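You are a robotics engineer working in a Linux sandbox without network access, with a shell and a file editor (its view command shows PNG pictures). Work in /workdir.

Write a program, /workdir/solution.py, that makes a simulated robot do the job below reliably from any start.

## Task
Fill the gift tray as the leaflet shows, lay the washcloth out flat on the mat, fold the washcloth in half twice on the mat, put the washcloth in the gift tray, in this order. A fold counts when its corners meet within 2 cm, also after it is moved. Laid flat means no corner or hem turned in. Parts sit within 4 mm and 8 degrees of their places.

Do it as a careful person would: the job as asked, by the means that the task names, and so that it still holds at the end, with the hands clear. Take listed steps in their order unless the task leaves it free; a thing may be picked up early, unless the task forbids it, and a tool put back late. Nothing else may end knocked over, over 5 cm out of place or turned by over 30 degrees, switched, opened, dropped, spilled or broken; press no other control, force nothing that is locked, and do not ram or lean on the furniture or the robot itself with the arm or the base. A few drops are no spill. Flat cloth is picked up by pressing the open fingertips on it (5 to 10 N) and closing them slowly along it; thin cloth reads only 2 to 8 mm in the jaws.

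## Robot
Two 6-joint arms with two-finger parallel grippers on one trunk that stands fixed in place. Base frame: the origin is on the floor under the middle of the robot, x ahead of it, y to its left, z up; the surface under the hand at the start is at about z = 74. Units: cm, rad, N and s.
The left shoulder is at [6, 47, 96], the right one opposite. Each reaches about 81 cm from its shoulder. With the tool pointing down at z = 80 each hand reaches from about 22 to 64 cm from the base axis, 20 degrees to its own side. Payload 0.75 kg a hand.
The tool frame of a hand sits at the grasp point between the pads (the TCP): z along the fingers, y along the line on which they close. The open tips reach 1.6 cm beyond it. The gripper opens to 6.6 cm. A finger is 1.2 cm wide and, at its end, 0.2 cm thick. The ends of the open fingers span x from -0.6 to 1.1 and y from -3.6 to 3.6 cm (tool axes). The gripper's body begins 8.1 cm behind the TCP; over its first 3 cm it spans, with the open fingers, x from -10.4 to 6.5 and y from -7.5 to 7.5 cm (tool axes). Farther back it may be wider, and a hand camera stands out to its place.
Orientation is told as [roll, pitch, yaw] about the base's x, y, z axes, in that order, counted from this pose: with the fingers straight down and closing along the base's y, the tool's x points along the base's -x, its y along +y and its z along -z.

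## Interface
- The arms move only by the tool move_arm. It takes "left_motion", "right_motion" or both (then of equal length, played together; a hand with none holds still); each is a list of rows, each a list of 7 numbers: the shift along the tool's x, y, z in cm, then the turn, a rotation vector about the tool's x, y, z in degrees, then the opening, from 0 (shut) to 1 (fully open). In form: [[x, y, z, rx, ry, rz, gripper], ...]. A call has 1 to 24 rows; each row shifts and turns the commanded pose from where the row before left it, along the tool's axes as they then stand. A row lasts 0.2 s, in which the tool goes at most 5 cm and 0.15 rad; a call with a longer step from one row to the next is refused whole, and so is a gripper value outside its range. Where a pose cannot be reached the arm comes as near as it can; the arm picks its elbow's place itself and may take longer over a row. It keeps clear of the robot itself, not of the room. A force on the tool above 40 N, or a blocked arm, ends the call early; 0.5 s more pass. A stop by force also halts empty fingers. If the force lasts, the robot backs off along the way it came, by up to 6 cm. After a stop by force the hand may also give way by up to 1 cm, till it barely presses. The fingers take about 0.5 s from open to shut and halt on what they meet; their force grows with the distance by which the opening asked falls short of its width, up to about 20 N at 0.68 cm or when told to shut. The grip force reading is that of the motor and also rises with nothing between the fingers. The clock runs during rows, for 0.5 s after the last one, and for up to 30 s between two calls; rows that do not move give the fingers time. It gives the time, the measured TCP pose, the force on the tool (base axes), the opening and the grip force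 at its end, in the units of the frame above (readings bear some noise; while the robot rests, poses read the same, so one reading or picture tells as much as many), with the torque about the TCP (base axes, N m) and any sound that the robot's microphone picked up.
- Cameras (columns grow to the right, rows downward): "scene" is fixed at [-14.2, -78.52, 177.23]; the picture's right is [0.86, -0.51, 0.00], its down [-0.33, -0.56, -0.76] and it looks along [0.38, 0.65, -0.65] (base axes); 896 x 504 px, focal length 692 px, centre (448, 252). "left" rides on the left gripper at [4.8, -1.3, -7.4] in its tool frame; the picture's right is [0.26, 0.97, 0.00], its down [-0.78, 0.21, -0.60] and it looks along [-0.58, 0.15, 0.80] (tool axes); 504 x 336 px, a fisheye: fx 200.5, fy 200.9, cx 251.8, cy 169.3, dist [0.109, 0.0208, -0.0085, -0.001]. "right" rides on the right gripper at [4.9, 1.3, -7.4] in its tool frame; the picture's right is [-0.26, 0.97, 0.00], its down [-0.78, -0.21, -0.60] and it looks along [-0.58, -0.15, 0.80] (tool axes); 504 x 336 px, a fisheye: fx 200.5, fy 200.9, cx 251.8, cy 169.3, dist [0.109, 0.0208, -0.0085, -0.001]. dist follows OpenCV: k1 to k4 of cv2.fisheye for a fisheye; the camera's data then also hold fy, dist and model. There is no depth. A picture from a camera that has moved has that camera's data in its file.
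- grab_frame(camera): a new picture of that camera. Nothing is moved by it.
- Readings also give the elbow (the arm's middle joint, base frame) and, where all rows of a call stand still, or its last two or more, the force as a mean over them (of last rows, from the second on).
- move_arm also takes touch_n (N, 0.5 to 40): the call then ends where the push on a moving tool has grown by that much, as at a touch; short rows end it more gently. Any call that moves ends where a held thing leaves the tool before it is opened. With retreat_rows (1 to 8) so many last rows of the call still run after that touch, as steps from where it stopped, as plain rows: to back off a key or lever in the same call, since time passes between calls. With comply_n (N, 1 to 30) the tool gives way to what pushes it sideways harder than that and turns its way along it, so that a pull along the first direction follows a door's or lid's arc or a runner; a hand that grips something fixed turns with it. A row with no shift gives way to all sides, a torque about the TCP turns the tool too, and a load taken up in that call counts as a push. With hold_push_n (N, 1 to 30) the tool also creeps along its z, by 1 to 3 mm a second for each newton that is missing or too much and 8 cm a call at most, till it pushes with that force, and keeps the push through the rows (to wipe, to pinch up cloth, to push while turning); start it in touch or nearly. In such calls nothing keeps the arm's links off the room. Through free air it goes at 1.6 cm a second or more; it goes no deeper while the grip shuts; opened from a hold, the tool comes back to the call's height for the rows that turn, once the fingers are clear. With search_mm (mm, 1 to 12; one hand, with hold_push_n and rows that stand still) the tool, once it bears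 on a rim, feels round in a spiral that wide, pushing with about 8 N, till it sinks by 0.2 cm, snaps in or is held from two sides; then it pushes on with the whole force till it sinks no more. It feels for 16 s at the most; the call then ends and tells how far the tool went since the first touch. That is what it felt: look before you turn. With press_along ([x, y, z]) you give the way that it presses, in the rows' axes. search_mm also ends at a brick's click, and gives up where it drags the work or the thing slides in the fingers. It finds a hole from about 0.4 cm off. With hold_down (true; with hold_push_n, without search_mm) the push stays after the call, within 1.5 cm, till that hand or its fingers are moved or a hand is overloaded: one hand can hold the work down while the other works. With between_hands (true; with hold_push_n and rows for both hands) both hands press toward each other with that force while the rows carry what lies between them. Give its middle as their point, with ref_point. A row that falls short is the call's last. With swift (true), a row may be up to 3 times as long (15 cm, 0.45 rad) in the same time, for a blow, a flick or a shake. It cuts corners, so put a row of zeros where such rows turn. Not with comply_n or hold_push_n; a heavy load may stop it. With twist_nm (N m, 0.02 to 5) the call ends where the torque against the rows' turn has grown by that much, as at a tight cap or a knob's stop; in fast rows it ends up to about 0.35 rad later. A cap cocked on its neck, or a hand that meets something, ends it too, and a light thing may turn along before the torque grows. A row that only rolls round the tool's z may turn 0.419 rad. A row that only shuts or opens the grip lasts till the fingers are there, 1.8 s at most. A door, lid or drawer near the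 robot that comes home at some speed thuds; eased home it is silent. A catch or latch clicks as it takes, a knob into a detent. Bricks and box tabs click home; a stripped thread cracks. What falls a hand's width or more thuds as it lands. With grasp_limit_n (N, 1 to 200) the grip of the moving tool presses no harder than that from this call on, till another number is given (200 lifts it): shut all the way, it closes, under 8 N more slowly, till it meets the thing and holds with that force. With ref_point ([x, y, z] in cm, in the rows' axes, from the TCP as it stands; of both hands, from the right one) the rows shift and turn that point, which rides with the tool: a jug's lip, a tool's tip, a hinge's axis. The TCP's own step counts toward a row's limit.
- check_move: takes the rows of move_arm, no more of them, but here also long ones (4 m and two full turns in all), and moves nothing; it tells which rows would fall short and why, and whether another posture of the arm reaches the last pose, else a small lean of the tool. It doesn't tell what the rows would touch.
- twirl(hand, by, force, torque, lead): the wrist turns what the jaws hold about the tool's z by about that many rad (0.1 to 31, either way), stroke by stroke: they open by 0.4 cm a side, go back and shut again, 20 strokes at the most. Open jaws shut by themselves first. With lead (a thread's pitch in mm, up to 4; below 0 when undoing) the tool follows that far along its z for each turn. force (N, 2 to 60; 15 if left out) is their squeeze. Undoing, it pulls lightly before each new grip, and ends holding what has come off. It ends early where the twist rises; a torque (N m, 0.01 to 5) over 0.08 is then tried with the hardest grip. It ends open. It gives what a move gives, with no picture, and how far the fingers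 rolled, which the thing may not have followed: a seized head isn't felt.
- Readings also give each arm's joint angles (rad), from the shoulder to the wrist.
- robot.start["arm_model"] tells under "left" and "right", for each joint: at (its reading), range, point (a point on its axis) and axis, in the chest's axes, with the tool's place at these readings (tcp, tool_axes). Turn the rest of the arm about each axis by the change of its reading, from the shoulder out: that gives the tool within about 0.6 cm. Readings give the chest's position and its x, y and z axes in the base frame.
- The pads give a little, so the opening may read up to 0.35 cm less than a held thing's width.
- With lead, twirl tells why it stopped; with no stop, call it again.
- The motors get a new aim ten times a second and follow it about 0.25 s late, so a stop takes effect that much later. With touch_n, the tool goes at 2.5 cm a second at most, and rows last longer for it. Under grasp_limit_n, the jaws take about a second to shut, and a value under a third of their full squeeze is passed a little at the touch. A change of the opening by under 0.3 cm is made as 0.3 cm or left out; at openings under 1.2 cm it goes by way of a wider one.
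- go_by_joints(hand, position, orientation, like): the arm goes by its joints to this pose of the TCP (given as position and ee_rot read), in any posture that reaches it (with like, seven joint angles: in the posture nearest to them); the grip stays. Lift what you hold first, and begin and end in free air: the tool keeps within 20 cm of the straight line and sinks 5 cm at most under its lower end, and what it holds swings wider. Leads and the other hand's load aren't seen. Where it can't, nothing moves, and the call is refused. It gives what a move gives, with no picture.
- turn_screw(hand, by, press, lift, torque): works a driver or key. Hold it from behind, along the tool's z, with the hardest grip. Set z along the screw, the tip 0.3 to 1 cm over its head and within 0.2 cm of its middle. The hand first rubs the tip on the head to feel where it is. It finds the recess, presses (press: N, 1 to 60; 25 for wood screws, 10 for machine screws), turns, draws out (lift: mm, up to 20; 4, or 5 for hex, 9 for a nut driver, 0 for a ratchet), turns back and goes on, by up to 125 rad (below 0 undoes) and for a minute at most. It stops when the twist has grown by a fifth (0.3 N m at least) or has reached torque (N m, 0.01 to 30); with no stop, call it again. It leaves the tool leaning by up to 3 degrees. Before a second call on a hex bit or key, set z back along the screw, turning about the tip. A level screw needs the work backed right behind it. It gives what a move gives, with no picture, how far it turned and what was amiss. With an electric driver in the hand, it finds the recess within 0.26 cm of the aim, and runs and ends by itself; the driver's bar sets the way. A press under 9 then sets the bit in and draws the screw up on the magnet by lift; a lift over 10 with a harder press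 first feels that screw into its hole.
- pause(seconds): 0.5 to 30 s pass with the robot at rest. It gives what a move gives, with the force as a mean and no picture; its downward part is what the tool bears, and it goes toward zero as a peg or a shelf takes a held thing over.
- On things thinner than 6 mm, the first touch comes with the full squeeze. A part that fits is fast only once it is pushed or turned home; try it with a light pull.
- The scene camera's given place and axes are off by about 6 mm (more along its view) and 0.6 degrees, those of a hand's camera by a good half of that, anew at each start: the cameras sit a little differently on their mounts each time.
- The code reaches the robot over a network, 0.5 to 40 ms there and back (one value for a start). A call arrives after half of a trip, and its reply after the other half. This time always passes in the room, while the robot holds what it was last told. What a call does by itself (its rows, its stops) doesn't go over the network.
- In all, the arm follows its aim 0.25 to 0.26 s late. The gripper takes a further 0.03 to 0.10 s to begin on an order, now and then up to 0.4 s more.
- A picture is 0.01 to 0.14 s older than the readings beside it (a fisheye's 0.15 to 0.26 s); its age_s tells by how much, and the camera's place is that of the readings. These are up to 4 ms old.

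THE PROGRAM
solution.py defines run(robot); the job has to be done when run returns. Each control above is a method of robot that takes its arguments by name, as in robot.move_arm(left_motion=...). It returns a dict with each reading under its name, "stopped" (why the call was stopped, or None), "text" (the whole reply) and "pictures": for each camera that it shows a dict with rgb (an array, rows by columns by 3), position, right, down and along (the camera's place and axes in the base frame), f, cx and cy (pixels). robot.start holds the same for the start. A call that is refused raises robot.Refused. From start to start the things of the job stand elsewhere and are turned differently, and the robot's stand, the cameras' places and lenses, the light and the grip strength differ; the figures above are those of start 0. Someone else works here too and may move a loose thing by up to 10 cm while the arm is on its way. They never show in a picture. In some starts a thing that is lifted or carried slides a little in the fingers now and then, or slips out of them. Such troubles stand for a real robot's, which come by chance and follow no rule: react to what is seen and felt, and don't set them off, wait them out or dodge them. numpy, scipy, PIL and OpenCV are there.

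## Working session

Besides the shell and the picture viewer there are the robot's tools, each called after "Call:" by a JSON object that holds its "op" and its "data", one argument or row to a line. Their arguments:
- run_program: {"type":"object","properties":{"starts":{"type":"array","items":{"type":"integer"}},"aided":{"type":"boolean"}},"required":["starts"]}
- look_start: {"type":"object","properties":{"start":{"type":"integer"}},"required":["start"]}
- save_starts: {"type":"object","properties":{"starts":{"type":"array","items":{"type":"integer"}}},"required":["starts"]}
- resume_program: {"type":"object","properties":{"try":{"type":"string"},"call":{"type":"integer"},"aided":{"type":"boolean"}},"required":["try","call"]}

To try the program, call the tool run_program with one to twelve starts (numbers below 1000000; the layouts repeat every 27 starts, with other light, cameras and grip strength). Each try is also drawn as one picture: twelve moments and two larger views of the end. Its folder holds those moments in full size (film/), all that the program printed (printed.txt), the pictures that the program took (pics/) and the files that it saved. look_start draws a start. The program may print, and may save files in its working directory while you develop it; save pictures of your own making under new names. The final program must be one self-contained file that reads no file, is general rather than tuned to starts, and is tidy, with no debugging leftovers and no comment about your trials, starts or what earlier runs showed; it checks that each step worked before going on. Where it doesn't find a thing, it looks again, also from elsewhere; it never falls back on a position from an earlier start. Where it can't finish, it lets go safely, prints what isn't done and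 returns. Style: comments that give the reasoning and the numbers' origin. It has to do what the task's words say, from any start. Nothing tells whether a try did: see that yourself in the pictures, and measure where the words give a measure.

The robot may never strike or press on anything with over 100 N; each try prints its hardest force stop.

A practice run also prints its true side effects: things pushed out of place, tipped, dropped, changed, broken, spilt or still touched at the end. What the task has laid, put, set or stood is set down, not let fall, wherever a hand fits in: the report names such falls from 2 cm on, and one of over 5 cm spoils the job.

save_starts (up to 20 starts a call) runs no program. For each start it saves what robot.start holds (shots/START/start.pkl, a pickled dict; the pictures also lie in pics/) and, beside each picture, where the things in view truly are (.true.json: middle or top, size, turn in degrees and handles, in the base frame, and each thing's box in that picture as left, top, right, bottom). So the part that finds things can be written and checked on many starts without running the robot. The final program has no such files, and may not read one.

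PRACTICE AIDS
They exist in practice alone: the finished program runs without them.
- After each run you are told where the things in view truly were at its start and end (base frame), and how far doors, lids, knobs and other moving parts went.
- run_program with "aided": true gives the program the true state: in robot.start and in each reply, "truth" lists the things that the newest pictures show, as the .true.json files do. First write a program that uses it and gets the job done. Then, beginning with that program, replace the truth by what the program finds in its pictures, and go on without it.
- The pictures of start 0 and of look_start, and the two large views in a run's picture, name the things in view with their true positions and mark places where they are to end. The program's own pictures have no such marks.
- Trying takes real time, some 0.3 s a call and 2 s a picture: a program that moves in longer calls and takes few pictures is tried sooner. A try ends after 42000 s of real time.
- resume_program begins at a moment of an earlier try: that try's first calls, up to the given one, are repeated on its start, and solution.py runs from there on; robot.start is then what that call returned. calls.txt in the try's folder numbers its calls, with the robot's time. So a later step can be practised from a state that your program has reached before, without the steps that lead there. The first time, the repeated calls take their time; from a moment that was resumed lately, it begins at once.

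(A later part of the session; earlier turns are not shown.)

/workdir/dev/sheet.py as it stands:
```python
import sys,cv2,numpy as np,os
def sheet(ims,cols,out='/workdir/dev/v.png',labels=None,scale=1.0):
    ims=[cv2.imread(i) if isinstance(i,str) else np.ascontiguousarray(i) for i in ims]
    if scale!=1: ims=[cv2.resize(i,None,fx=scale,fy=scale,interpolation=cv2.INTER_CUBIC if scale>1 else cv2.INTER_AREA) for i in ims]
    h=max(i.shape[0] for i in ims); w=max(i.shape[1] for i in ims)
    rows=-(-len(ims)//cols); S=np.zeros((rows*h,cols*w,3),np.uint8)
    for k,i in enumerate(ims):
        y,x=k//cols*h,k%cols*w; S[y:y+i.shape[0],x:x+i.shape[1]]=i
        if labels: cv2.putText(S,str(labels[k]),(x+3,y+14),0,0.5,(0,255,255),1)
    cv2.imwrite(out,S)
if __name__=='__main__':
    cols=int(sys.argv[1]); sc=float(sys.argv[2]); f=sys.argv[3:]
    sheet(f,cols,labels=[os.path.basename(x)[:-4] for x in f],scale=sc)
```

```bash
cd /workdir; cat src/f_tray.py; cat dev/log.py dev/xc.py dev/e7.py dev/build.sh
```

```text
# ---------------------------------------------------------------------------
# Filling the tray
# ---------------------------------------------------------------------------

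GIFTS = (SOAP, CANDLE, BOTTLE, BALM)
CLOTH_PLACE = np.array([0.0, -3.3, TRAY_FLOOR])   # the middle of the tray's free part


class Packer(Bench):
    """Steps 1 to 5 of the leaflet."""

    def take_stock(self, views):
        """Finds all the rigid things, and the room that the cloth takes."""
        views = self.survey() + views
        low, high = self.area()
        tray, rest, card = (self.things[shape] for shape in (TRAY, REST, CARD))
        for shape in (TRAY, INSERT) + GIFTS:
            if not self.spot(self.things[shape], views, (low, high)):
                # From afar a bright picture may wash a gift out against the tray's floor.
                self.find(self.things[shape], apply(tray.pose, [(0, -5, 0), (0, 5, 0)]) if shape in GIFTS else ())
        # The tray looks the same from both ends, but the gifts leave the insert's bay free.
        if np.mean([apply(inv(tray.pose), self.things[shape].middle)[1] for shape in GIFTS]) > 0:
            places = {shape: self.things[shape].pose for shape in GIFTS}
            tray.settle(tray.pose @ upright(0, 0, 0, 180), None)
            for shape, place in places.items():
                self.things[shape].settle(place, self.things[shape].carrier)
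        for shape in GIFTS:
            self.face(self.things[shape], yaw_of(tray.pose))
        # The rest is of the tray's wood, so it is sought beside the tray.
        if not self.spot(rest, views, ((low[0], tray.points[:, 1].max() + 2), high)):
            self.find(rest)
        # The card stands 0.8 cm above the rest's foot, with its print (its -y) to the front.
        self.face(rest, -90)
        card.settle(rest.pose @ pose((0, 0, 0.8)), rest)
        self.cloth_points = cloth_hull(views, (low, high))

    @staticmethod
    def face(thing, yaw):
        """Of the turns of a standing thing that look alike, takes the nearest to a yaw."""
        if thing.pose[2, 2] > 0.9:
            change = yaw - yaw_of(thing.pose)
            turn = change - (wrap(change, thing.shape.period) if thing.shape.period else 0)
            thing.settle(thing.pose @ upright(0, 0, 0, turn), thing.carrier)

    def tray_shift(self):
        """The least shift that takes the tray off the mat and brings all that is to be
        done in it within easy reach, but no nearer to the leaflet behind the mat."""
        tray, arm = self.things[TRAY].pose, self.right
        outline = apply(tray, TRAY.edges(None)[::3, :3])
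        work = apply(tray, [(-8.3, 10.2, 0), (8.3, 10.2, 0), (-5, -8, 0), (5, -8, 0)])

        def depth_behind_mat(points):
            return points[np.abs(points[:, 1] - self.mat[1, 3]) < 36, 0].max(initial=0)

        def cost(shift):
            reach = norm((work + shift - arm.shoulder)[:, :2])
            faults = [MAT_HALF + 1 - np.abs(apply(inv(self.mat), outline + shift)[:, :2]).max(1).min(),
                      28 - reach.min(), reach.max() - 55, 27 - (work + shift)[:, 0].min(),
                      depth_behind_mat(outline + shift) - max(56, depth_behind_mat(outline)),
                      self.area()[0][1] - (outline + shift)[:, 1].min()]
            return norm(shift) + 10 * np.maximum(faults, 0).sum()

        return min(level_grid((-14, -24), (12, 8), 1.0, 0.0).reshape(-1, 3), key=cost)

    def clear_mat(self):
        """Draws the tray aside by its wall, if it is in the way or out of reach."""
        tray, arm = self.things[TRAY], self.right
        shift = self.tray_shift()
        say("tray shift", shift)
        if norm(shift) < 1.5:
            return
        shift = shift + unit(shift)   # the arm trails, and the tray may turn a little
        points, way = self.obstacles(tray), tray.pose[:3, :3].T @ unit(shift)
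        choices = []
        for *point, dx, dy, _ in polyline(rectangle(0, 0, 20.6, 27.0, TRAY_RIM - 1.2), 0.5):
            beside_stop = abs(point[1] - 6.9) < 2
            if beside_stop or min(10.3 - abs(point[0]), 13.5 - abs(point[1]), key=lambda gap: gap < 0.1) < 2:
                continue
            for flip in (90, 270):
                grip = Grip(np.array(point), bearing((dx, dy)) + flip, 0.6, 2.6)
                M = tray.pose @ grip.tool
                # Drawn along a line through its middle, the tray does not turn.
                cost = abs(np.cross(point, way)[2]) + 3 * (point @ way < 0) + abs(wrap(yaw_of(M) - 180)) / 200
                choices.append((cost, len(choices), grip, M))
        for _, _, grip, M in sorted(choices):
            if arm.can(M, backed(M, 4), shifted(M, shift)) and not self.clashes(M, hand_solids(grip.opening, 0.3), points):
                break
        else:
            raise Trouble("the tray cannot be drawn off the mat")
        self.drag(arm, tray, grip, shift)
        if norm(self.tray_shift()) > 2.5:
            raise Lost("the tray is not yet clear of the mat")

    def drag(self, arm, thing, grip, shift, limit=200):
        """Draws a thing, with what it stands in, over the table."""
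        target = self.close_on(arm, thing, grip, limit)
        self.move(arm, shifted(target, shift), speed=6, free=False)
        base = thing.carrier or thing
        base.settle(shifted(base.pose, (arm.tool - target)[:3, 3] * (1, 1, 0)), None)
        self.let_go(arm, thing, thing.carrier)
        self.find(base)

    def shoving(self, thing, place, way, gap):
        """The pose in which both fingertips are about to push a block across its length:
        in the insert's widest pocket, or else behind it. They lean so that the hand stays on
        the side away from the robot's plate."""
        wall = (*POCKETS[SOAP], 0) if thing.shape is INSERT else (0, 0, 0)
        wall = apply(place, wall) + way * (1.15 if thing.shape is INSERT else -thing.shape.size[1] / 2)
        outward = way * np.sign(way[0])
        point = wall - way * (0.65 + gap) + UP * (thing.shape.size[2] - 0.9)
        return self.left.hand(point, bearing(outward), 20, bearing(-outward), TIPS)

    def shove(self, thing, goal):
        arm = self.left
        way = thing.pose[:3, 1] * np.sign(thing.pose[:3, 1] @ (goal - thing.pose)[:3, 3])
        self.travel(arm, raised(self.shoving(thing, thing.pose, way, 0.5), 4), 3.6)
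        if not self.refit(thing, self.look(arm)):
            raise Lost(f"the {thing.name} is no longer where it was")
        way = thing.pose[:3, 1] * np.sign(thing.pose[:3, 1] @ way)
        start, end = self.shoving(thing, thing.pose, way, 0.5), shifted(thing.pose, (goal - thing.pose)[:3, 3] @ way * way)
        self.move(arm, raised(start, 1.6), speed=8)
        self.creep(arm, raised(start, 1.4), TIPS, 0.15, 2)
        # Fingers that land on the block's top draw it along by friction.
        self.move(arm, start, speed=2, free=False, touch_n=9)
        self.move(arm, raised(self.shoving(thing, end, way, -0.4), min(0.5, arm.tool[2, 3] - start[2, 3])), speed=5, free=False)
        self.move(arm, shifted(arm.tool, -0.4 * way), shifted(arm.tool, 5 * UP - 0.4 * way), speed=10)
        thing.settle(end, None)
        self.find(thing)

    def free_at(self, thing, place, margin):
        """Whether a thing would stand there with so much room round it."""
        points = np.vstack([self.obstacles(thing, *self.riders(thing)), self.cloth_points])
        own = apply(place, thing.shape.points[::7])
        return cdist(own[:, :2], points[:, :2]).min() > margin

    def meeting_place(self, arm, thing, stance, next_grip):
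        """A free place between the arms where one of them can set a thing down in a
        stance, so that both this grip and the next are easy; None if there is none."""
        def stretch(spot):
            return max(norm(spot - side.shoulder[:2]) for side in self.arms) + 8 / (spot[0] - 26)

        found = []
        for x, y in sorted(itertools.product(range(30, 47, 4), range(-16, 9, 4)), key=stretch):
            for turn in (0, 30, -30, 60, -60, 90, -90, 120, -120, 150, -150, 180):
                place = upright(x, y, self.floor((x, y, 0)), yaw_of(thing.pose) + turn) @ stance
                first = self.free_at(thing, place, 3.5) and self.best_grip(arm, thing, thing.pose, place)
                second = first and next_grip(place)
                if second:
                    found.append((first.cost + second.cost + abs(turn) / 300, len(found), place))
                    if found[-1][0] < 0.8:
                        return place
            if len(found) > 5:
                break
        return min(found)[2] if found else None

    def carry(self, arm, thing, goal):
        if thing.carrier is not arm:
            self.take(arm, thing, goal)
        self.set_down(arm, thing, goal)

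    def within_reach(self, thing, place, outward):
        """Moves a place away from the robot till the left hand could grip a thing
        there from above, and a little more, since a pushed thing falls short."""
        grip = Grip(UP * GRIPS[thing.shape][0][0], 90, 0, 0).tool
        for step in np.arange(0, 12, 0.5):
            M = shifted(place, outward * (step - 0.8))
            if any(self.left.can(M @ upright(0, 0, 0, turn) @ grip) for turn in (0, 180)):
                break
        return shifted(place, outward * step)

    def off_plate(self, thing):
        """Gets the insert or the rest out from beside the plate, where no hand can close on it."""
        arm, outward = self.left, thing.pose[:3, 1] * np.sign(thing.pose[0, 1])
        place = self.within_reach(thing, shifted(thing.pose, outward * 1.5), outward)
        if thing.shape is REST:
            # There is no room for the fingers behind it, but its card can be held. The grip is
            # gentle and low, or the rest would tip, and by the faces as soon as they are in reach.
            card, shift = self.things[CARD], (place - thing.pose)[:3, 3]
            options = [Grip(UP * 2.7, closing + flip, width, opening, tilt) for _, closing, width, opening in GRIPS[CARD]
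                       for tilt in (0, 15, -15, 25, -25) for flip in (0, 180)]
            for grip in options:
                M = card.pose @ grip.tool
                if arm.can(shifted(M, -0.7 * outward), backed(M, 7), shifted(M, shift)):
                    return self.drag(arm, card, grip, shift, 8)
            raise Trouble("the card rest cannot be reached")
        grip = self.best_grip(arm, thing, place)
        in_the_way = self.clashes(self.shoving(thing, place, outward, 0), hand_solids(3.6, 1.5), self.obstacles(thing))
        if in_the_way or not (self.free_at(thing, place, 1.5) and grip and grip.cost < 2.5):
            self.persist(self.things[REST], lambda: self.bring(CARD))
        if not self.best_grip(arm, thing, thing.pose):
            self.shove(thing, place)

    def stand_up(self, thing):
        """Stands a fallen gift up. The hand has to lean by 45 degrees before and after,
        so a gift that lies among other things is first laid down in the open."""
        def erect(place):
            middle = apply(place, thing.shape.middle)
            turn = rot(unit(np.cross(place[:3, 2], UP)) * np.arccos(place[2, 2]))
            return pose((*middle[:2], self.floor(middle)), turn @ place[:3, :3])

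        def next_grip(place):
            return self.best_grip(self.right, thing, place, erect(place))

        if thing.carrier is not None or not next_grip(thing.pose):
            stance = max(thing.shape.stances, key=lambda M: abs(M[2, :3] @ thing.pose[2, :3]))
            if stance[2, :3] @ thing.pose[2, :3] < 0:   # it lies on the opposite side
                stance = stance @ upright(0, 0, 0, 180)
            arms = [arm for arm in (self.right, self.left) if self.best_grip(arm, thing, thing.pose)]
            place = self.meeting_place(arms[0], thing, stance, next_grip) if arms else None
            if place is None:
                raise Lost(f"the fallen {thing.name} cannot be gripped")
            self.carry(arms[0], thing, place)
            self.find(thing)
        self.carry(self.right, thing, erect(thing.pose))
        self.find(thing)

    def bring(self, shape):
        """Passes a part on till the right hand can take it straight to its seat.
        The card cannot stand alone, so it comes in its rest."""
        thing, goal = self.things[shape], self.things[TRAY].pose @ BAY
        goal = goal if shape is INSERT else goal @ SEATS[shape]
        load = thing.carrier if thing.carrier is self.things[REST] else thing
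        if shape in GIFTS and lean_of(thing.pose) > 60 and thing.carrier not in self.arms:
            self.stand_up(thing)

        def last_grip(place):
            return self.best_grip(self.right, thing, place @ inv(load.pose) @ thing.pose, goal)

        grip = thing.carrier is self.right or last_grip(load.pose)
        if grip is True or grip and grip.cost < 3.5:
            return
        if load.shape is REST and self.rest_home is None:
            self.rest_home = load.pose
        for _ in range(3 if load.shape in (INSERT, REST) and load.carrier is None else 0):
            if not any(self.best_grip(arm, load, load.pose) for arm in self.arms):
                self.off_plate(load)
        for arm in [load.carrier] if load.carrier in self.arms else self.arms:
            place = self.best_grip(arm, load, load.pose) and self.meeting_place(arm, load, np.eye(4), last_grip)
            if place is not None:
                return self.carry(arm, load, place)
        raise Lost(f"the {thing.name} cannot be brought within reach")

    def seated(self, shape, views):
        """Whether pictures show a part level, down in its seat and within 3 mm of its middle.
        The insert may have drawn the tray along; there is no other place within 1.2 cm
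        where it could lie on the tray's floor."""
        thing, host = self.things[shape], self.things[TRAY if shape is INSERT else INSERT]
        seat = host.pose @ SEATS[shape]
        M, share, _ = max((fit_shape(shape, seat, views, self.known(thing), reach, (0.5, 0.5, 0.3, 0.03, 0.03, 0.1))
                           for reach in (5.0, 12.0)), key=lambda fit: fit[1])
        miss = to_six(inv(seat) @ M)
        say("seated", shape.name, miss * [1, 1, 1, 57, 57, 57], round(share, 2))
        return (share > LEAST_SHARE.get(shape, 0.4) and norm(miss[:2]) < (1.2 if shape is INSERT else 0.3)
                and abs(miss[2]) < 0.45 and norm(miss[3:]) < np.radians(6))

    def pack(self, shape):
        """Takes a part with the right hand and puts it into its seat."""
        arm, thing, tray = self.right, self.things[shape], self.things[TRAY]
        host = tray if shape is INSERT else self.things[INSERT]
        self.bring(shape)
        if thing.carrier is not arm:
            if shape is INSERT:
                self.find(tray)   # once it is held, the insert hides most of the tray
            self.origin = thing.pose
            self.take(arm, thing, host.pose @ SEATS[shape])
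        depth, tries = (TRAY_RIM - TRAY_FLOOR, 1) if shape is INSERT else (POCKET_DEPTH, 8 if shape is CARD else 4)
        if not self.fit_in(arm, thing, host, SEATS[shape], depth, tries):
            if shape is not CARD:   # the card cannot stand by itself
                self.set_down(arm, thing, self.origin)
            raise Lost(f"the {thing.name} would not go into the {host.name}")
        # From above, a leaning part looks much like an upright one, so it is seen from the side too.
        views = [self.look(arm)]
        for side in (-8, 8):
            aside = arm.leaning(shifted(arm.tool, side * host.pose[:3, 1] + 2 * UP))
            if len(views) < 2 and arm.can(aside):
                self.travel(arm, aside)
                views.append(self.look(arm))
        for again in (False, True):
            if again:
                views = self.views_of(arm, thing.middle, 22)
            if host is not tray and views:
                self.refit(host, views[0])
            thing.seated = bool(views) and self.seated(shape, views)
            if thing.seated:
                self.refit(self.things[INSERT], views[0])
                return
        raise Lost(f"the {thing.name} is not in its seat")

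    def return_rest(self):
        """Puts the rest back where it stood; the last bit toward the plate it is pushed."""
        rest, home = self.things[REST], self.rest_home
        if home is not None and norm((rest.pose - home)[:2, 3]) > 6.5:
            outward = home[:3, 1] * np.sign(home[0, 1])
            self.carry(self.left, rest, self.within_reach(rest, home, outward))
        if home is not None and norm((rest.pose - home)[:2, 3]) > 2.5:
            self.shove(rest, home)

    def fill_tray(self):
        things = self.things
        self.rest_home = self.origin = None
        self.persist(things[TRAY], self.clear_mat)
        for shape in (INSERT, CARD) + GIFTS:
            self.persist(things[shape], lambda: self.pack(shape))
        self.persist(things[REST], self.return_rest)


# ---- development only: logging wrapper ----
import pickle, traceback, time
np.set_printoptions(precision=2, suppress=True, linewidth=200)
class Logged:
    def __init__(s, robot):
        s.r = robot; s.start = robot.start; s.Refused = robot.Refused; s.log = [('start', {}, robot.start)]
        s.truth = {a['name'] + ('_goal' if 'top' in a and a['name'] == 'gift tray' else ''): a for a in robot.start.get('truth') or []}
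        s.time = 0; s.n = 0
    def __getattr__(s, name):
        f = getattr(s.r, name)
        def g(**k):
            r = f(**k); s.n += 1; s.log.append((name, k, r)); s.time = r.get('time', s.time)
            for a in r.get('truth') or []:
                s.truth[a['name'] + ('_goal' if 'top' in a and a['name'] == 'gift tray' else '')] = a
            if r.get('stopped'): s.note('say', text='STOP ' + str(r['stopped']))
            if 'out of reach' in r['text']: s.note('say', text='SHORT ' + str([l for l in r['text'].split(chr(10)) if 'out of reach' in l]))
            return r
        return g
    def note(s, tag, **k): s.log.append(('note', dict(tag=tag, n=s.n, time=s.time, **k), {}))
    def save(s): pickle.dump(s.log, open('log.pkl', 'wb'))
LOG = None
_look = Body.look
def _logged_look(self, arm):
    v = _look(self, arm)
    LOG.note('view', arm=arm.name, q=v.q, errors=arm.errors.copy(), mounts=list(arm.mounts), width=arm.width, camera=v.camera, tool=v.tool, colour=self.table_colour[arm.name])
    return v
Body.look = _logged_look
def say(*a): LOG.note('say', text=' '.join(map(str, a)))
def logged(main):
    def run(robot):
        global LOG
        LOG = Logged(robot); t0 = time.time()
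        try: main(LOG)
        except Exception as e: LOG.note('say', text=traceback.format_exc()); print('EXC', repr(e))
        finally:
            LOG.save(); print('sim', LOG.time, 'real', round(time.time() - t0), 'cpu', round(time.process_time()))
    return run
def TP(name):
    a = LOG.truth[name]; return upright(*a['centre'], a.get('yaw', 0))
# ---- shared aided helpers ----
LAYOUT = {(37.8,-21.3):0,(40.0,-38.2):1,(42.8,-43.3):2,(38.8,-28.6):3,(55.7,-30.6):4,(45.0,-24.3):5,(36.4,-34.5):6,(44.0,-43.5):7,(47.2,-35.2):8,(44.5,-37.8):9,(44.6,-36.6):10,(34.9,-35.0):11,(55.2,-41.1):12,(52.0,-37.7):13,(40.7,-28.6):14,(43.8,-26.4):15,(46.8,-44.6):16,(45.4,-29.7):17,(37.3,-45.2):18,(37.4,-45.6):19,(45.6,-44.9):20,(45.2,-51.8):21,(45.4,-45.3):22,(44.0,-23.1):23,(54.1,-34.1):24,(39.1,-32.8):25,(44.0,-46.5):26}
def layout():
    c = LOG.truth['gift tray']['centre'][:2]
    return LAYOUT[min(LAYOUT, key=lambda k: norm(np.array(k) - c))]
def near(yaw, to, period=180): return to + wrap(yaw - to, period)
def viewing(arm, point, distance, yaw, tilt=0.0, ahead=8.0):
    point = np.array(point, float)
    for t in range(int(tilt), 80, 3):
        M = arm.hand(point, yaw, t)
        d = M[:3, :3] @ np.array([-np.sin(np.radians(ahead)), 0, np.cos(np.radians(ahead))])
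        M[:3, 3] = point - distance * d - M[:3, :3] @ arm.mount()[:3, 3]
        if arm.solve(M) is not None: return M
    raise Trouble('no view')
def start_aided(robot):
    global G, MAT
    b = Body(robot); MAT, views = calibrate(b)
    LOG.note('cal', mat=MAT, errors={a.name: a.errors for a in b.arms}, mounts={a.name: a.mounts for a in b.arms})
    G = MAT @ inv(upright(*LOG.truth['mat']['top'], 0))
    return b
def scene(b, tag, show=True):
    if b.moved: b.pause()
    b.robot.grab_frame(camera='scene'); w = LOG.truth['washcloth']; LOG.note('scene', name=tag)
    C = apply(G, w['own_corners'])
    if show: say(tag, (C - MAT[:3, 3]).round(1).tolist(), w['lies_open'])
    return C
TN={'tray':'gift tray','insert':'wooden insert','candle':'lavender candle','bottle':'bath salts bottle','lip balm':'lip balm','soap':'honey soap','card':'gift card','card rest':'card rest'}
def tpose(name):
    a = LOG.truth[TN[name]]; return G @ upright(*a['centre'], a['yaw']) @ pose((0, 0, -a['size'][2] / 2))
def audit(p, tag):
    o = []
    for t in p.known():
        if TN[t.name] in LOG.truth:
            e = to_six(inv(tpose(t.name)) @ t.pose); o.append(f'{t.name[:6]} {e[0]:.2f},{e[1]:.2f},{e[2]:.2f},{np.degrees(e[5]):.0f}d')
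    say('audit', tag, ' | '.join(o))
_refit = Bench.refit
def refit(self, thing, view):
    ok = _refit(self, thing, view)
    if TN[thing.name] in LOG.truth and LOG.truth[TN[thing.name]].get('tilt', 0) < 3:
        e = to_six(inv(tpose(thing.name)) @ thing.pose); say('   vs truth', e[:3], round(np.degrees(e[5]), 1))
    return ok
Bench.refit = refit
def main(robot):
    global G
    p = Packer(robot); p.mat, views = calibrate(p)
    LOG.note('cal', mat=p.mat, errors={a.name: a.errors for a in p.arms}, mounts={a.name: a.mounts for a in p.arms})
    G = p.mat @ inv(upright(*LOG.truth['mat']['top'], 0))
    p.take_stock(views); audit(p, 'stock')
    p.fill_tray(); audit(p, 'end')
run = logged(main)
#!/bin/bash
cd /workdir; cat src/[a-y]_*.py dev/log.py dev/xc.py "$@" > solution.py; python3 -c "import ast;ast.parse(open('solution.py').read())" && python3 -m pyflakes solution.py 2>/dev/null | head
```

```bash
cd /workdir; cat dev/e5.py; cat dev/mock.py; cat dev/rd.py; cat dev/t_plan.py dev/t_out.py; grep -n "def level_grid" -A8 src/*.py
```

```text
def pinch(b, arm, point, yaw, opening, force=6, z=0.6, hover=7):
    point = np.array([point[0], point[1], MAT_TOP + z])
    M = arm.reaching(point, yaw, 0, None, TIPS)
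    if arm.solve(raised(M, hover)) is None or arm.solve(M) is None: raise Trouble(f'pinch {arm.name} {point} {yaw}')
    b.move(arm, raised(M, hover), opening=opening); b.look(arm)
    b.move(arm, raised(M, 0.8), speed=12); b.creep(arm, raised(M, 0.8), TIPS, 0.3, 1)
    b.push(arm, force, 7); p = apply(arm.tool, TIPS); f = arm.force.copy()
    b.push(arm, force, 1, 0, grasp_limit_n=200)
    say('pinch', arm.name, 'off', p - point, 'F', f[2], 'w', arm.width, 'tilt', np.degrees(np.arccos(-M[2, 2])).round())
    return M
def overview(b, centre, tag):
    L, R = b.arms
    b.move_both({a: [viewing(a, centre + [0, a.side * 6, 0], 38, a.azimuth(centre), 22)] for a in b.arms}, openings={L: 6.6, R: 6.6})
    b.look(L); b.look(R)
    return scene(b, tag)
def park(b, a): b.move(a, a.reaching((28, a.side * 36, 104), -a.side * 60, 20))
def flat2(v): return unit(v * [1, 1, 0])
def outward(C, k): return flat2(flat2(C[k] - C[(k + 1) % 4]) + flat2(C[k] - C[k - 1]))
def hang_lay(b, a, M, k, yaw, turn, zone, tag):
    o = b.right if a is b.left else b.left
    A, B = zone + [14.5, a.side * 15.5, 0], zone + [-14.5, -a.side * 15, 0]; d = unit(B - A)
    top = np.array([A[0] - 6, A[1] - a.side * 1, 115.5])
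    b.move(a, raised(M, 3), speed=8); b.look(a)
    p = apply(M, TIPS)
    b.move(a, a.reaching(p + (top - p) * [0.3, 0.3, 0.6], yaw, 0, None, TIPS), a.reaching(top, yaw, 0, None, TIPS), speed=15)
    b.move(o, viewing(o, top - UP * 23, 36, o.azimuth(top), 60, 8))
    b.pause(0.8); b.look(a); b.look(o); C = np.roll(scene(b, tag + 'hang', False), -k, axis=0); grip = apply(a.tool, TIPS)
    def side(C): return bearing((C[1] + C[3]) / 2 - C[2])
    say(tag, 'hang', (C - grip).round(0).tolist(), 'w', a.width, 'open rel yaw', wrap(side(C) - yaw).round())
    az = a.azimuth(zone)
    want = yaw + wrap(bearing(-d) + turn - side(C)); yaw = az + np.clip(wrap(want - az), -145, 145)
    b.move(a, a.reaching(top, yaw, 0, None, TIPS)); b.pause(0.8); b.look(a); b.look(o)
    C = np.roll(scene(b, tag + 'turned', False), -k, axis=0); say(tag, 'open rel back', wrap(side(C) - bearing(-d)).round(), 'wanted', turn)
    park(b, o)
    def at(s, h): return a.reaching(A + d * s + UP * h, yaw, 0, None, TIPS)
    b.move(a, at(0, 39), at(6, 33), at(22, 17), speed=14); scene(b, tag + 'half', False)
    b.move(a, at(38, 4), at(42, 1.2), speed=14); scene(b, tag + 'laid', False); b.look(a)
    b.grip(a, 3); b.move(a, at(43.5, 3), at(43.5, 12), speed=12)
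    return overview(b, zone, tag)
def tip(b, a, C, k, c=0.5, w=4):
    out = outward(C, k); yaw = near(bearing(out) + 90, a.azimuth(C[k]))
    return pinch(b, a, C[k] - out * c, yaw, w), yaw
def main(robot):
    b = start_aided(robot); L, R = b.arms; lay = layout()
    var = {1: 0, 2: 1, 13: 2, 16: 3, 18: 4, 20: 5, 22: 6, 26: 7, 4: 8, 24: 9}[lay]; say('variant', var)
    mx, my = MAT[:2, 3]; cx = min(mx, max(mx - 3, 39.4))
    zone = np.array([39, np.clip(my, -3, 7) + 1, MAT_TOP])
    centre = apply(G, LOG.truth['washcloth']['centre'])
    b.move_both({L: [viewing(L, centre, 30, L.azimuth(centre))], R: [R.reaching((28, -36, 104), 60, 20)]}); b.look(L)
    C = scene(b, 'heap', False); k = 1
    out = flat2(C[k] - centre); yaw = near(bearing(out) + 90, L.azimuth(C[k]))
    M = pinch(b, L, C[k] - out * 1.0, yaw, 4.5)
    if L.width < 0.15: M = pinch(b, L, C[k] - out * 3.0, yaw, 5.5)
    C = hang_lay(b, L, M, k, yaw, 0, zone, 'A')
    turns = [(0, 180, 0), (0, 90, 0), (180, 0, 0), (0, 0, 0)][var % 4]
    for i, turn in enumerate(turns):
        if i == 2 and LOG.truth['washcloth']['lies_open'] > 0.7: break
        k = int(np.argmax(C @ [1, 1, 0])); park(b, R)
        M, yaw = tip(b, L, C, k)
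        if L.width < 0.15: b.move(L, raised(M, 8)); C = scene(b, 'again'); M, yaw = tip(b, L, C, k, 1.5)
        C = hang_lay(b, L, M, k, yaw, turn, zone, 'BCD'[i])
    if LOG.truth['washcloth']['lies_open'] < 0.6: return
    # ---- two-hand lay from the near edge
    i = min(range(4), key=lambda i: C[i][0] + C[i - 1][0]); kl, kr = sorted((i, (i - 1) % 4), key=lambda j: -C[j][1])
    yaws = {}
    for a, k in ((L, kl), (R, kr)):
        C = scene(b, 'before', False); M, yaws[a] = tip(b, a, C, k); b.move(a, raised(M, 1.5), speed=8); b.look(a)
    yaws = {a: near(-a.side * 45 if wrap(yaws[a] + a.side * 45, 180) ** 2 < 45 ** 2 else a.side * 45, yaws[a]) for a in b.arms}
    say('yaws', list(yaws.values())); d = 26.5
    def sheet(x, y, h, dd=d): return {a: a.reaching((x, y + a.side * dd / 2, MAT_TOP + h), yaws[a], 0, None, TIPS) for a in b.arms}
    def go(pts, speed): S = [sheet(*p) for p in pts]; return b.move_both({a: [s[a] for s in S] for a in b.arms}, speed)
    go([(32, zone[1], 16, d - 1), (cx + 4, my, 31), (cx + 13, my, 31)], 15); b.pause(0.8); scene(b, 'sheet', False); say('w', L.width, R.width, L.force, R.force)
    go([(cx + 16, my, 28), (cx + 12, my, 24), (cx - 9, my, 3.5), (cx - 12, my, 1.0)], 12); scene(b, 'laid'); b.look(L); b.look(R)
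    b.grip([L, R], 3); go([(cx - 13, my, 3, d + 2), (cx - 13, my, 12, d + 6)], 10)
    mid = np.array([cx, my, MAT_TOP]); C = overview(b, mid, 'flat')
    if LOG.truth['washcloth']['lies_open'] < 0.85: return
    # ---- fold 1
    c, w = [(0.5, 4), (0.7, 3), (1.0, 3.5)][var % 3]
    mid = C.mean(0); idx = {(int(np.sign(p[0] - mid[0])), int(np.sign(p[1] - mid[1]))): i for i, p in enumerate(C)}
    paths = {}; got = {}
    for a in b.arms:
        C = scene(b, 'before'); M, yaws[a] = tip(b, a, C, idx[1, a.side], c, w); b.move(a, raised(M, 1.0), speed=8); b.look(a); got[a] = apply(M, TIPS)
    C = scene(b, 'picked')
    for a in b.arms:
        k = idx[-1, a.side]; p0, p1 = got[a], C[k] - outward(C, k) * (c + w / 2); p0[2] = p1[2] = MAT_TOP
        say('corner in tool', apply(inv(a.tool @ pose(TIPS)), C[idx[1, a.side]]))
        paths[a] = [a.reaching(p0 + s * (p1 - p0) + UP * h, yaws[a] - a.side * 90 * min(1, s * 1.2), 0, None, TIPS) for s, h in ((0.15, 6), (0.35, 10.5), (0.55, 12), (0.8, 8), (1, 3), (1, 1.3))]
    b.move_both(paths, 12); scene(b, 'over'); b.look(L); b.look(R); say('w', L.width, R.width)
    b.grip([L, R], 3); scene(b, 'opened'); b.move_both({a: [shifted(a.tool, [-1, a.side, 2.5]), shifted(a.tool, [-1, a.side, 10])] for a in b.arms}, 10)
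    C = overview(b, mid - [7, 0, 0], 'fold1'); say('gaps', [(C[idx[1, s]] - C[idx[-1, s]]).round(1) for s in (1, -1)])
    # ---- fold 2
    a = L if my > -5 else R
    c, w, along = [(1.5, 4, 7), (1.5, 4, 4.5), (2.2, 5.5, 6), (0.7, 4, 6)][var // 2 % 4]
    e0 = (C[idx[1, a.side]] + C[idx[-1, a.side]]) / 2; e1 = (C[idx[1, -a.side]] + C[idx[-1, -a.side]]) / 2
    u = flat2(e1 - e0); v = np.cross(u, UP) * -a.side
    p0, p1 = e0 + u * c + v * along, e1 - u * (c + w / 2) + v * along; p0[2] = p1[2] = MAT_TOP
    yaw = near(bearing(u) + 90, 0)
    o = R if a is L else L; park(b, o)
    M = pinch(b, a, p0, yaw, w, 7, 1.0); b.move(a, raised(M, 2), speed=8); b.look(a); scene(b, 'picked2')
    b.move(a, *[a.reaching(p0 + s * (p1 - p0) + UP * h, yaw, 0, None, TIPS) for s, h in ((0.15, 6), (0.35, 10.5), (0.55, 12))], speed=12); scene(b, 'mid2'); b.look(a)
    b.move(a, *[a.reaching(p0 + s * (p1 - p0) + UP * h, yaw, 0, None, TIPS) for s, h in ((0.8, 8.5), (1, 4), (1, 2.2))], speed=12); scene(b, 'over2'); b.look(a)
    b.grip(a, 3.5); b.move(a, shifted(a.tool, u + UP * 2.5), shifted(a.tool, u + UP * 10), speed=10)
    mid = e1 - u * 7 + v * 7.5; C = overview(b, mid, 'fold2'); say('spread', max(norm(p - q) for p in C for q in C))
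    # ---- carry
    park(b, L)
    if var % 3 == 0: out = unit(u - v); p = C.mean(0) - out * 2.0
    elif var % 3 == 1: out = -v; p = C.mean(0) - u * 4 + v * 1.8
    else: out = -u; p = (e0 + e1) / 2 + u * 2.0 + v * 7.5
    yaw = near(bearing(out) + 90, R.azimuth(p))
    M = pinch(b, R, p, yaw, 6, 8, 1.6); b.move(R, raised(M, 2), speed=8); b.look(R); p[2] = MAT_TOP
    def at(s, h): return R.reaching(p + out * s + UP * h, yaw, 0, None, TIPS)
    b.move(R, at(-8, 10), at(-12, 24), speed=12); scene(b, 'lifted'); b.look(R)
    b.move(R, at(-16, 19), at(-3, 5), at(-2, 1.5), speed=10); b.grip(R, 5); b.move(R, at(-1, 12), speed=10)
    C = overview(b, mid, 'carried'); say('spread', max(norm(p - q) for p in C for q in C))
run = logged(main)
"""Kinematics-only stand-in for the robot: catches exceptions and reach problems offline."""
import sys; sys.path.insert(0,'/workdir/dev')
import numpy as np
from mont import load; from truth import truth
from scipy.spatial.transform import Rotation as Rot
class Mock:
    class Refused(Exception): pass
    def __init__(s,S,n):
        s.S=S; s.start=dict(load(n%27)); t=truth(n); s.tr=[dict(a,name=k.replace('_goal','')) for k,a in t.items()]; s.start['truth']=s.tr
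        s.arms={h:S.Arm(h,s.start) for h in ('left','right')}; s.cmd={h:a.nominal(a.q) for h,a in s.arms.items()}; s.t=0; s.w={h:6.6 for h in s.arms}; s.hook=None; s.held={}
    def reply(s):
        r=dict(stopped=None,text='',time=s.t,truth=s.tr,pictures={})
        for h,a in s.arms.items():
            M=a.nominal(a.q); r[h+'_position']=M[:3,3].tolist(); r[h+'_ee_rot']=Rot.from_matrix(M[:3,:3]@s.S.DOWN_AXES).as_euler('xyz').tolist()
            r[h+'_joint angles']=np.insert(a.q,2,0).tolist(); r[h+'_contact_force']=[0,0,0]; r[h+'_gripper_width']=max(s.w[h],s.held.get(h,0.4)); r[h+'_gripper_force']=10
        return r
    def move_arm(s,left_motion=None,right_motion=None,**k):
        for h,rows in (('left',left_motion),('right',right_motion)):
            if rows is None: continue
            assert 1<=len(rows)<=24; a=s.arms[h]; n=len(rows)
            for r in rows:
                assert np.linalg.norm(r[:3])<=5 and np.linalg.norm(np.radians(r[3:6]))<=0.15 or np.allclose(r[3:5],0),r
                s.cmd[h]=s.cmd[h]@s.S.from_six(np.r_[r[:3],np.radians(r[3:6])]); a.q=a.invert(s.cmd[h],a.q); s.w[h]=r[6]*6.6
                e=np.linalg.norm(s.S.to_six(s.S.inv(a.nominal(a.q))@s.cmd[h]))
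                if e>0.1 or (a.q<a.range[:,0]).any() or (a.q>a.range[:,1]).any() or abs(a.q[3])>1.5 or a.q[4]<0.12: print('   !!',h,s.cmd[h][:3,3].round(),'e',round(e,2),a.q.round(2))
        s.t+=0.2*n+0.5; return s.reply()
    def pause(s,seconds): s.t+=seconds+0.5; return s.reply()
    def grab_frame(s,camera):
        if s.hook: s.hook(s)
        return dict(stopped=None,text='',truth=s.tr,pictures={})
import sys,pickle,glob; sys.path.insert(0,'/workdir/dev')
import os,time
SRC=sorted(glob.glob('/workdir/src/[a-y]_*.py'))
exec(''.join(open(f).read() for f in SRC))
from sheet import sheet
np.set_printoptions(precision=2,suppress=True,linewidth=200)
def rd(run): return pickle.load(open(f'/workdir/runs/{run}/log.pkl','rb'))
def calls(log): return [e for e in log if e[0] not in ('note','start')]
def tdict(tr): return {a['name']+('_goal' if 'top' in a and a['name']=='gift tray' else ''):a for a in tr or []}
def views(log, final=True):
    """Views of a log; calibration pictures get the final calibration"""
    st=log[0][2]; arms={h:Arm(h,st) for h in ('left','right')}; out=[]; tr=tdict(st.get('truth'))
    cal=[k for n,k,r in log if n=='note' and k['tag']=='cal']
    for n,k,r in log:
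        if r.get('truth'): tr={**tr,**tdict(r['truth'])}
        if n=='grab_frame': pic=r['pictures'][k['camera']]
        if n=='note' and k['tag']=='view':
            a=arms[k['arm']]; a.q=k['q']; a.errors=k['errors']; a.mounts=k['mounts']; a.width=k['width']
            if final and cal and k['n']<=cal[0]['n']: a.errors=cal[0]['errors'][a.name]; a.mounts=cal[0]['mounts'][a.name]
            v=View(pic,a.tool@a.mount(),a); v.balance(k['colour']); v.truth=tr; v.n=k['n']; v.width=a.width; out.append(v)
    return out
def bgr(v): return np.uint8(v.rgb[:,:,::-1]).copy()
def TPv(v,name): a=v.truth[name]; return upright(*a['centre'],a.get('yaw',0))
def rectify(v,F,xr,yr,res,z=0):
    X,Y=np.meshgrid(np.arange(xr[0],xr[1],res),np.arange(yr[1],yr[0],-res))
    uv=v.project(apply(F,np.stack([X,Y,np.full_like(X,z)],-1))).astype(np.float32)
    return cv2.remap(bgr(v),uv[...,0],uv[...,1],cv2.INTER_CUBIC)
def says(run, grep=''):
    for n,k,r in rd(run):
        if n=='note' and k['tag']=='say' and grep in k['text']: print(f"[{k['n']} t{k['time']:.0f}]",k['text'])
def shots(log):
    """(call number, camera, picture, scene tag)"""
    out=[]; n=0
    for i,(nm,k,r) in enumerate(log):
        if nm in('note','start'): continue
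        n+=1
        if nm=='grab_frame':
            nx=log[i+1][1] if i+1<len(log) else {}
            out.append((n,k['camera'],r['pictures'][k['camera']],nx.get('name','')))
    return out
def crop(p,P,half=130):
    C=inv(camera_pose(p)); c=apply(C,P); u=np.array([p['cx'],p['cy']])+p['f']*c[:2]/c[2]; h=int(half*140/c[2])
    im=cv2.getRectSubPix(np.ascontiguousarray(p['rgb'][:,:,::-1]),(3*h,2*h),tuple(map(float,u))); return cv2.resize(im,(504,336),interpolation=cv2.INTER_CUBIC)
def film(run,lo=0,hi=9999,cams=('scene','left','right'),cols=5,scale=0.75,P=(40,0,85),half=130,out='/workdir/dev/v.png',show=True):
    S=[s for s in shots(rd(run)) if lo<=s[0]<=hi and s[1] in cams]
    ims=[crop(p,P,half) if c=='scene' else p['rgb'][:,:,::-1] for n,c,p,t in S]; lab=[f'{run[-2:]} {n} {c[0]} {t}' for n,c,p,t in S]
    if show: sheet(ims,cols,labels=lab,scale=scale,out=out)
    return ims,lab
TN={'tray':'gift tray','insert':'wooden insert','candle':'lavender candle','bottle':'bath salts bottle','lip balm':'lip balm','soap':'honey soap','card':'gift card','card rest':'card rest'}
SHAPES=[TRAY,INSERT,CANDLE,BOTTLE,BALM,SOAP,CARD,REST]
def calG(log):
    cal=[k for n,k,r in log if n=='note' and k['tag']=='cal'][0]
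    for n,k,r in log:
        t=tdict(r.get('truth'))
        if 'mat' in t: return cal['mat']@inv(upright(*t['mat']['top'],0))
def truepose(tr,sh,G):
    a=tr[TN[sh.name]]; return G@upright(*a['centre'],a['yaw'])@pose((0,0,-a['size'][2]/2))
exec(open('/workdir/dev/rd.py').read())
def states(run):
    log=rd(run); G=calG(log); V={v.n:v for v in views(log)}; out=[]; n=0; tr={}
    mat=[k for nm,k,r in log if nm=='note' and k['tag']=='cal'][0]['mat']
    for nm,k,r in log:
        if nm not in('note','start'): n+=1
        tr={**tr,**tdict(r.get('truth'))}
        if nm=='note' and k['tag']=='scene' and k['name'] in ('A','B','C','D','flat','fold1','fold2','carried') and n-1 in V and n-2 in V:
            out.append((f"{run[-2:]}{k['name']} {tr['washcloth']['lies_open']}",[V[n-2],V[n-1]],apply(G,tr['washcloth']['own_corners']),mat))
    return out
def mosaic(vs,c,half=24,res=0.2):
    g=level_grid(c[:2]-half,c[:2]+half,res,MAT_TOP+0.3)[::-1,::-1]
    w=[v.at(v.clear,g)*(1e-3+(v.eye[2]-MAT_TOP)/norm(g-v.eye))**8 for v in vs]
    best=np.argmax(w,0); im=np.zeros(g.shape,np.uint8)
    for i,v in enumerate(vs): im[(best==i)&(w[i]>0)]=v.at(v.rgb[:,:,::-1],g)[(best==i)&(w[i]>0)]
    px=lambda p:(int((c[1]+half-p[1])/res),int((c[0]+half-p[0])/res))
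    return im,px
if __name__=='__main__':
    ims=[];lab=[]
    for r in sys.argv[1:]:
        for name,vs,C,mat in states(r):
            im,px=mosaic(vs,np.r_[(C.min(0)+C.max(0))[:2]/2])
            for i,p in enumerate(C): cv2.circle(im,px(p),3,(255,255,0) if p[2]<MAT_TOP+0.5 else (0,255,255),1)
            ims.append(im); lab.append(name)
    sheet(ims,8,labels=lab,scale=1.0)
exec(open('/workdir/dev/t_plan.py').read().split("if __name__")[0])
ims=[];lab=[]
for r in sys.argv[1:]:
    for name,vs,C,mat in states(r):
        im,px=mosaic(vs,np.r_[(C.min(0)+C.max(0))[:2]/2]); t0=time.time()
        o=Outline(vs,((16,-45),(70,45)))
        for p,k in zip(o.points,o.real): cv2.circle(im,px(p),0,(0,255,0) if k else (0,0,255),1)
        for t in o.tips():
            cv2.line(im,px(t.point),px(t.point+3*t.outward),(255,255,255),1); cv2.putText(im,'%d'%(10*t.squareness),px(t.point+4*t.outward),0,0.4,(255,255,255))
        for i,p in enumerate(C): cv2.circle(im,px(p),3,(255,255,0),1)
        B,s=o.box()
        if s<2: print(name,'sides',norm(B-np.roll(B,1,0)),'stray',round(s,2),'area',round(o.area),'corner err',cdist(B[:,:2],C[:,:2]).min(1),round(time.time()-t0,2))
        ims.append(im); lab.append(name+' %d'%o.area)
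sheet(ims,8,labels=lab,scale=1.0)
src/d_things.py:39:def level_grid(low, high, step, z):
src/d_things.py-40-    xs, ys = (np.arange(a, b + step / 2, step) for a, b in zip(low, high))
src/d_things.py-41-    return np.stack([*np.meshgrid(xs, ys, indexing="ij"), np.full((len(xs), len(ys)), z)], -1)
src/d_things.py-42-
src/d_things.py-43-
src/d_things.py-44-def votes(view, colour):
src/d_things.py-45-    """For a colour 1, for the bare ground -1, and less against for what may hide it."""
src/d_things.py-46-    ground = view.mask("table") | view.mask("mat")
src/d_things.py-47-    return np.select([view.mask(colour), ground, view.clear], [1.0, -1.0, -0.4], 0.0)
```

```bash
cd /workdir; ls runs; python3 dev/t_out.py $(ls runs | grep ^007); cat dev/show.py dev/sheet.py
```

```text
003_start0
004_start15
004_start16
004_start2
005_start0
005_start3
006_start1
006_start13
006_start16
006_start18
006_start2
006_start20
006_start22
006_start26
007_start1
007_start13
007_start16
007_start18
007_start2
007_start20
007_start22
007_start24
007_start26
007_start4
008_start3
008_start7
009_start1
009_start12
009_start2
009_start7
010_start54
010_start57
010_start60
010_start66
010_start72
010_start73
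010_start74
010_start78
012_start127
012_start128
012_start131
012_start132
012_start57
012_start81
012_start87
012_start92
012_start93
012_start94
012_start98
012_start99
013_start135
013_start141
013_start146
013_start147
013_start152
013_start153
013_start154
013_start158
013_start57
t1B 0.43 sides [32.28 14.11 34.29 11.82] stray 1.73 area 363 corner err [ 6.22  0.58 10.08  1.94] 0.05
13flat 0.98 sides [29.81 29.13 29.66 29.46] stray 0.55 area 873 corner err [0.71 0.53 0.34 0.91] 0.04
13fold1 0.55 sides [30.9  15.42 29.72 15.44] stray 1.11 area 467 corner err [ 1.57 13.41 13.04  0.94] 0.04
13fold2 0.34 sides [23.35 16.42 12.23 19.9 ] stray 1.85 area 291 corner err [ 1.05 13.42 17.7   6.32] 0.04
16A 0.4 sides [28.23  6.4  37.24 16.97] stray 1.74 area 348 corner err [5.71 1.62 4.85 7.8 ] 0.05
16B 0.65 sides [24.43 31.45 15.44 27.45] stray 1.44 area 568 corner err [ 4.58 13.07  0.65  0.51] 0.05
22D 0.63 sides [10.24 30.06 26.29 34.03] stray 1.37 area 533 corner err [0.86 0.49 2.58 9.55] 0.05
24D 0.48 sides [24.46 38.04 27.47  2.29] stray 1.83 area 405 corner err [3.54 4.11 0.37 1.67] 0.05
t4B 0.45 sides [18.49 30.13 13.15 23.23] stray 1.95 area 377 corner err [15.33 11.69  1.47  1.94] 0.05
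t4D 0.63 sides [33.12 26.28 27.04 11.99] stray 1.94 area 536 corner err [ 1.12  0.33  1.08 13.  ] 0.05
exec(open('/workdir/dev/rd.py').read())
# usage: show.py cols scale run:n,n,n run:n ...   (pictures at or just before call n)
cols=int(sys.argv[1]); sc=float(sys.argv[2]); ims=[]; lab=[]
for a in sys.argv[3:]:
    run,ns=a.split(':'); S=shots(rd(run))
    for n in ns.split(','):
        if '-' in n: lo,hi=map(int,n.split('-')); L=[s for s in S if lo<=s[0]<=hi]
        else: L=[[s for s in S if s[0]<=int(n)][-1]]
        for s in L: ims.append(cv2.resize(s[2]['rgb'][:,:,::-1],(504,336))); lab.append(f'{run[-7:]} {s[0]} {s[1][0]} {s[3]}')
sheet(ims,cols,labels=lab,scale=sc)
import sys,cv2,numpy as np,os
def sheet(ims,cols,out='/workdir/dev/v.png',labels=None,scale=1.0):
    ims=[cv2.imread(i) if isinstance(i,str) else np.ascontiguousarray(i) for i in ims]
    if scale!=1: ims=[cv2.resize(i,None,fx=scale,fy=scale,interpolation=cv2.INTER_CUBIC if scale>1 else cv2.INTER_AREA) for i in ims]
    h=max(i.shape[0] for i in ims); w=max(i.shape[1] for i in ims)
    rows=-(-len(ims)//cols); S=np.zeros((rows*h,cols*w,3),np.uint8)
    for k,i in enumerate(ims):
        y,x=k//cols*h,k%cols*w; S[y:y+i.shape[0],x:x+i.shape[1]]=i
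        if labels: cv2.putText(S,str(labels[k]),(x+3,y+14),0,0.5,(0,255,255),1)
    cv2.imwrite(out,S)
if __name__=='__main__':
    cols=int(sys.argv[1]); sc=float(sys.argv[2]); f=sys.argv[3:]
    sheet(f,cols,labels=[os.path.basename(x)[:-4] for x in f],scale=sc)
```

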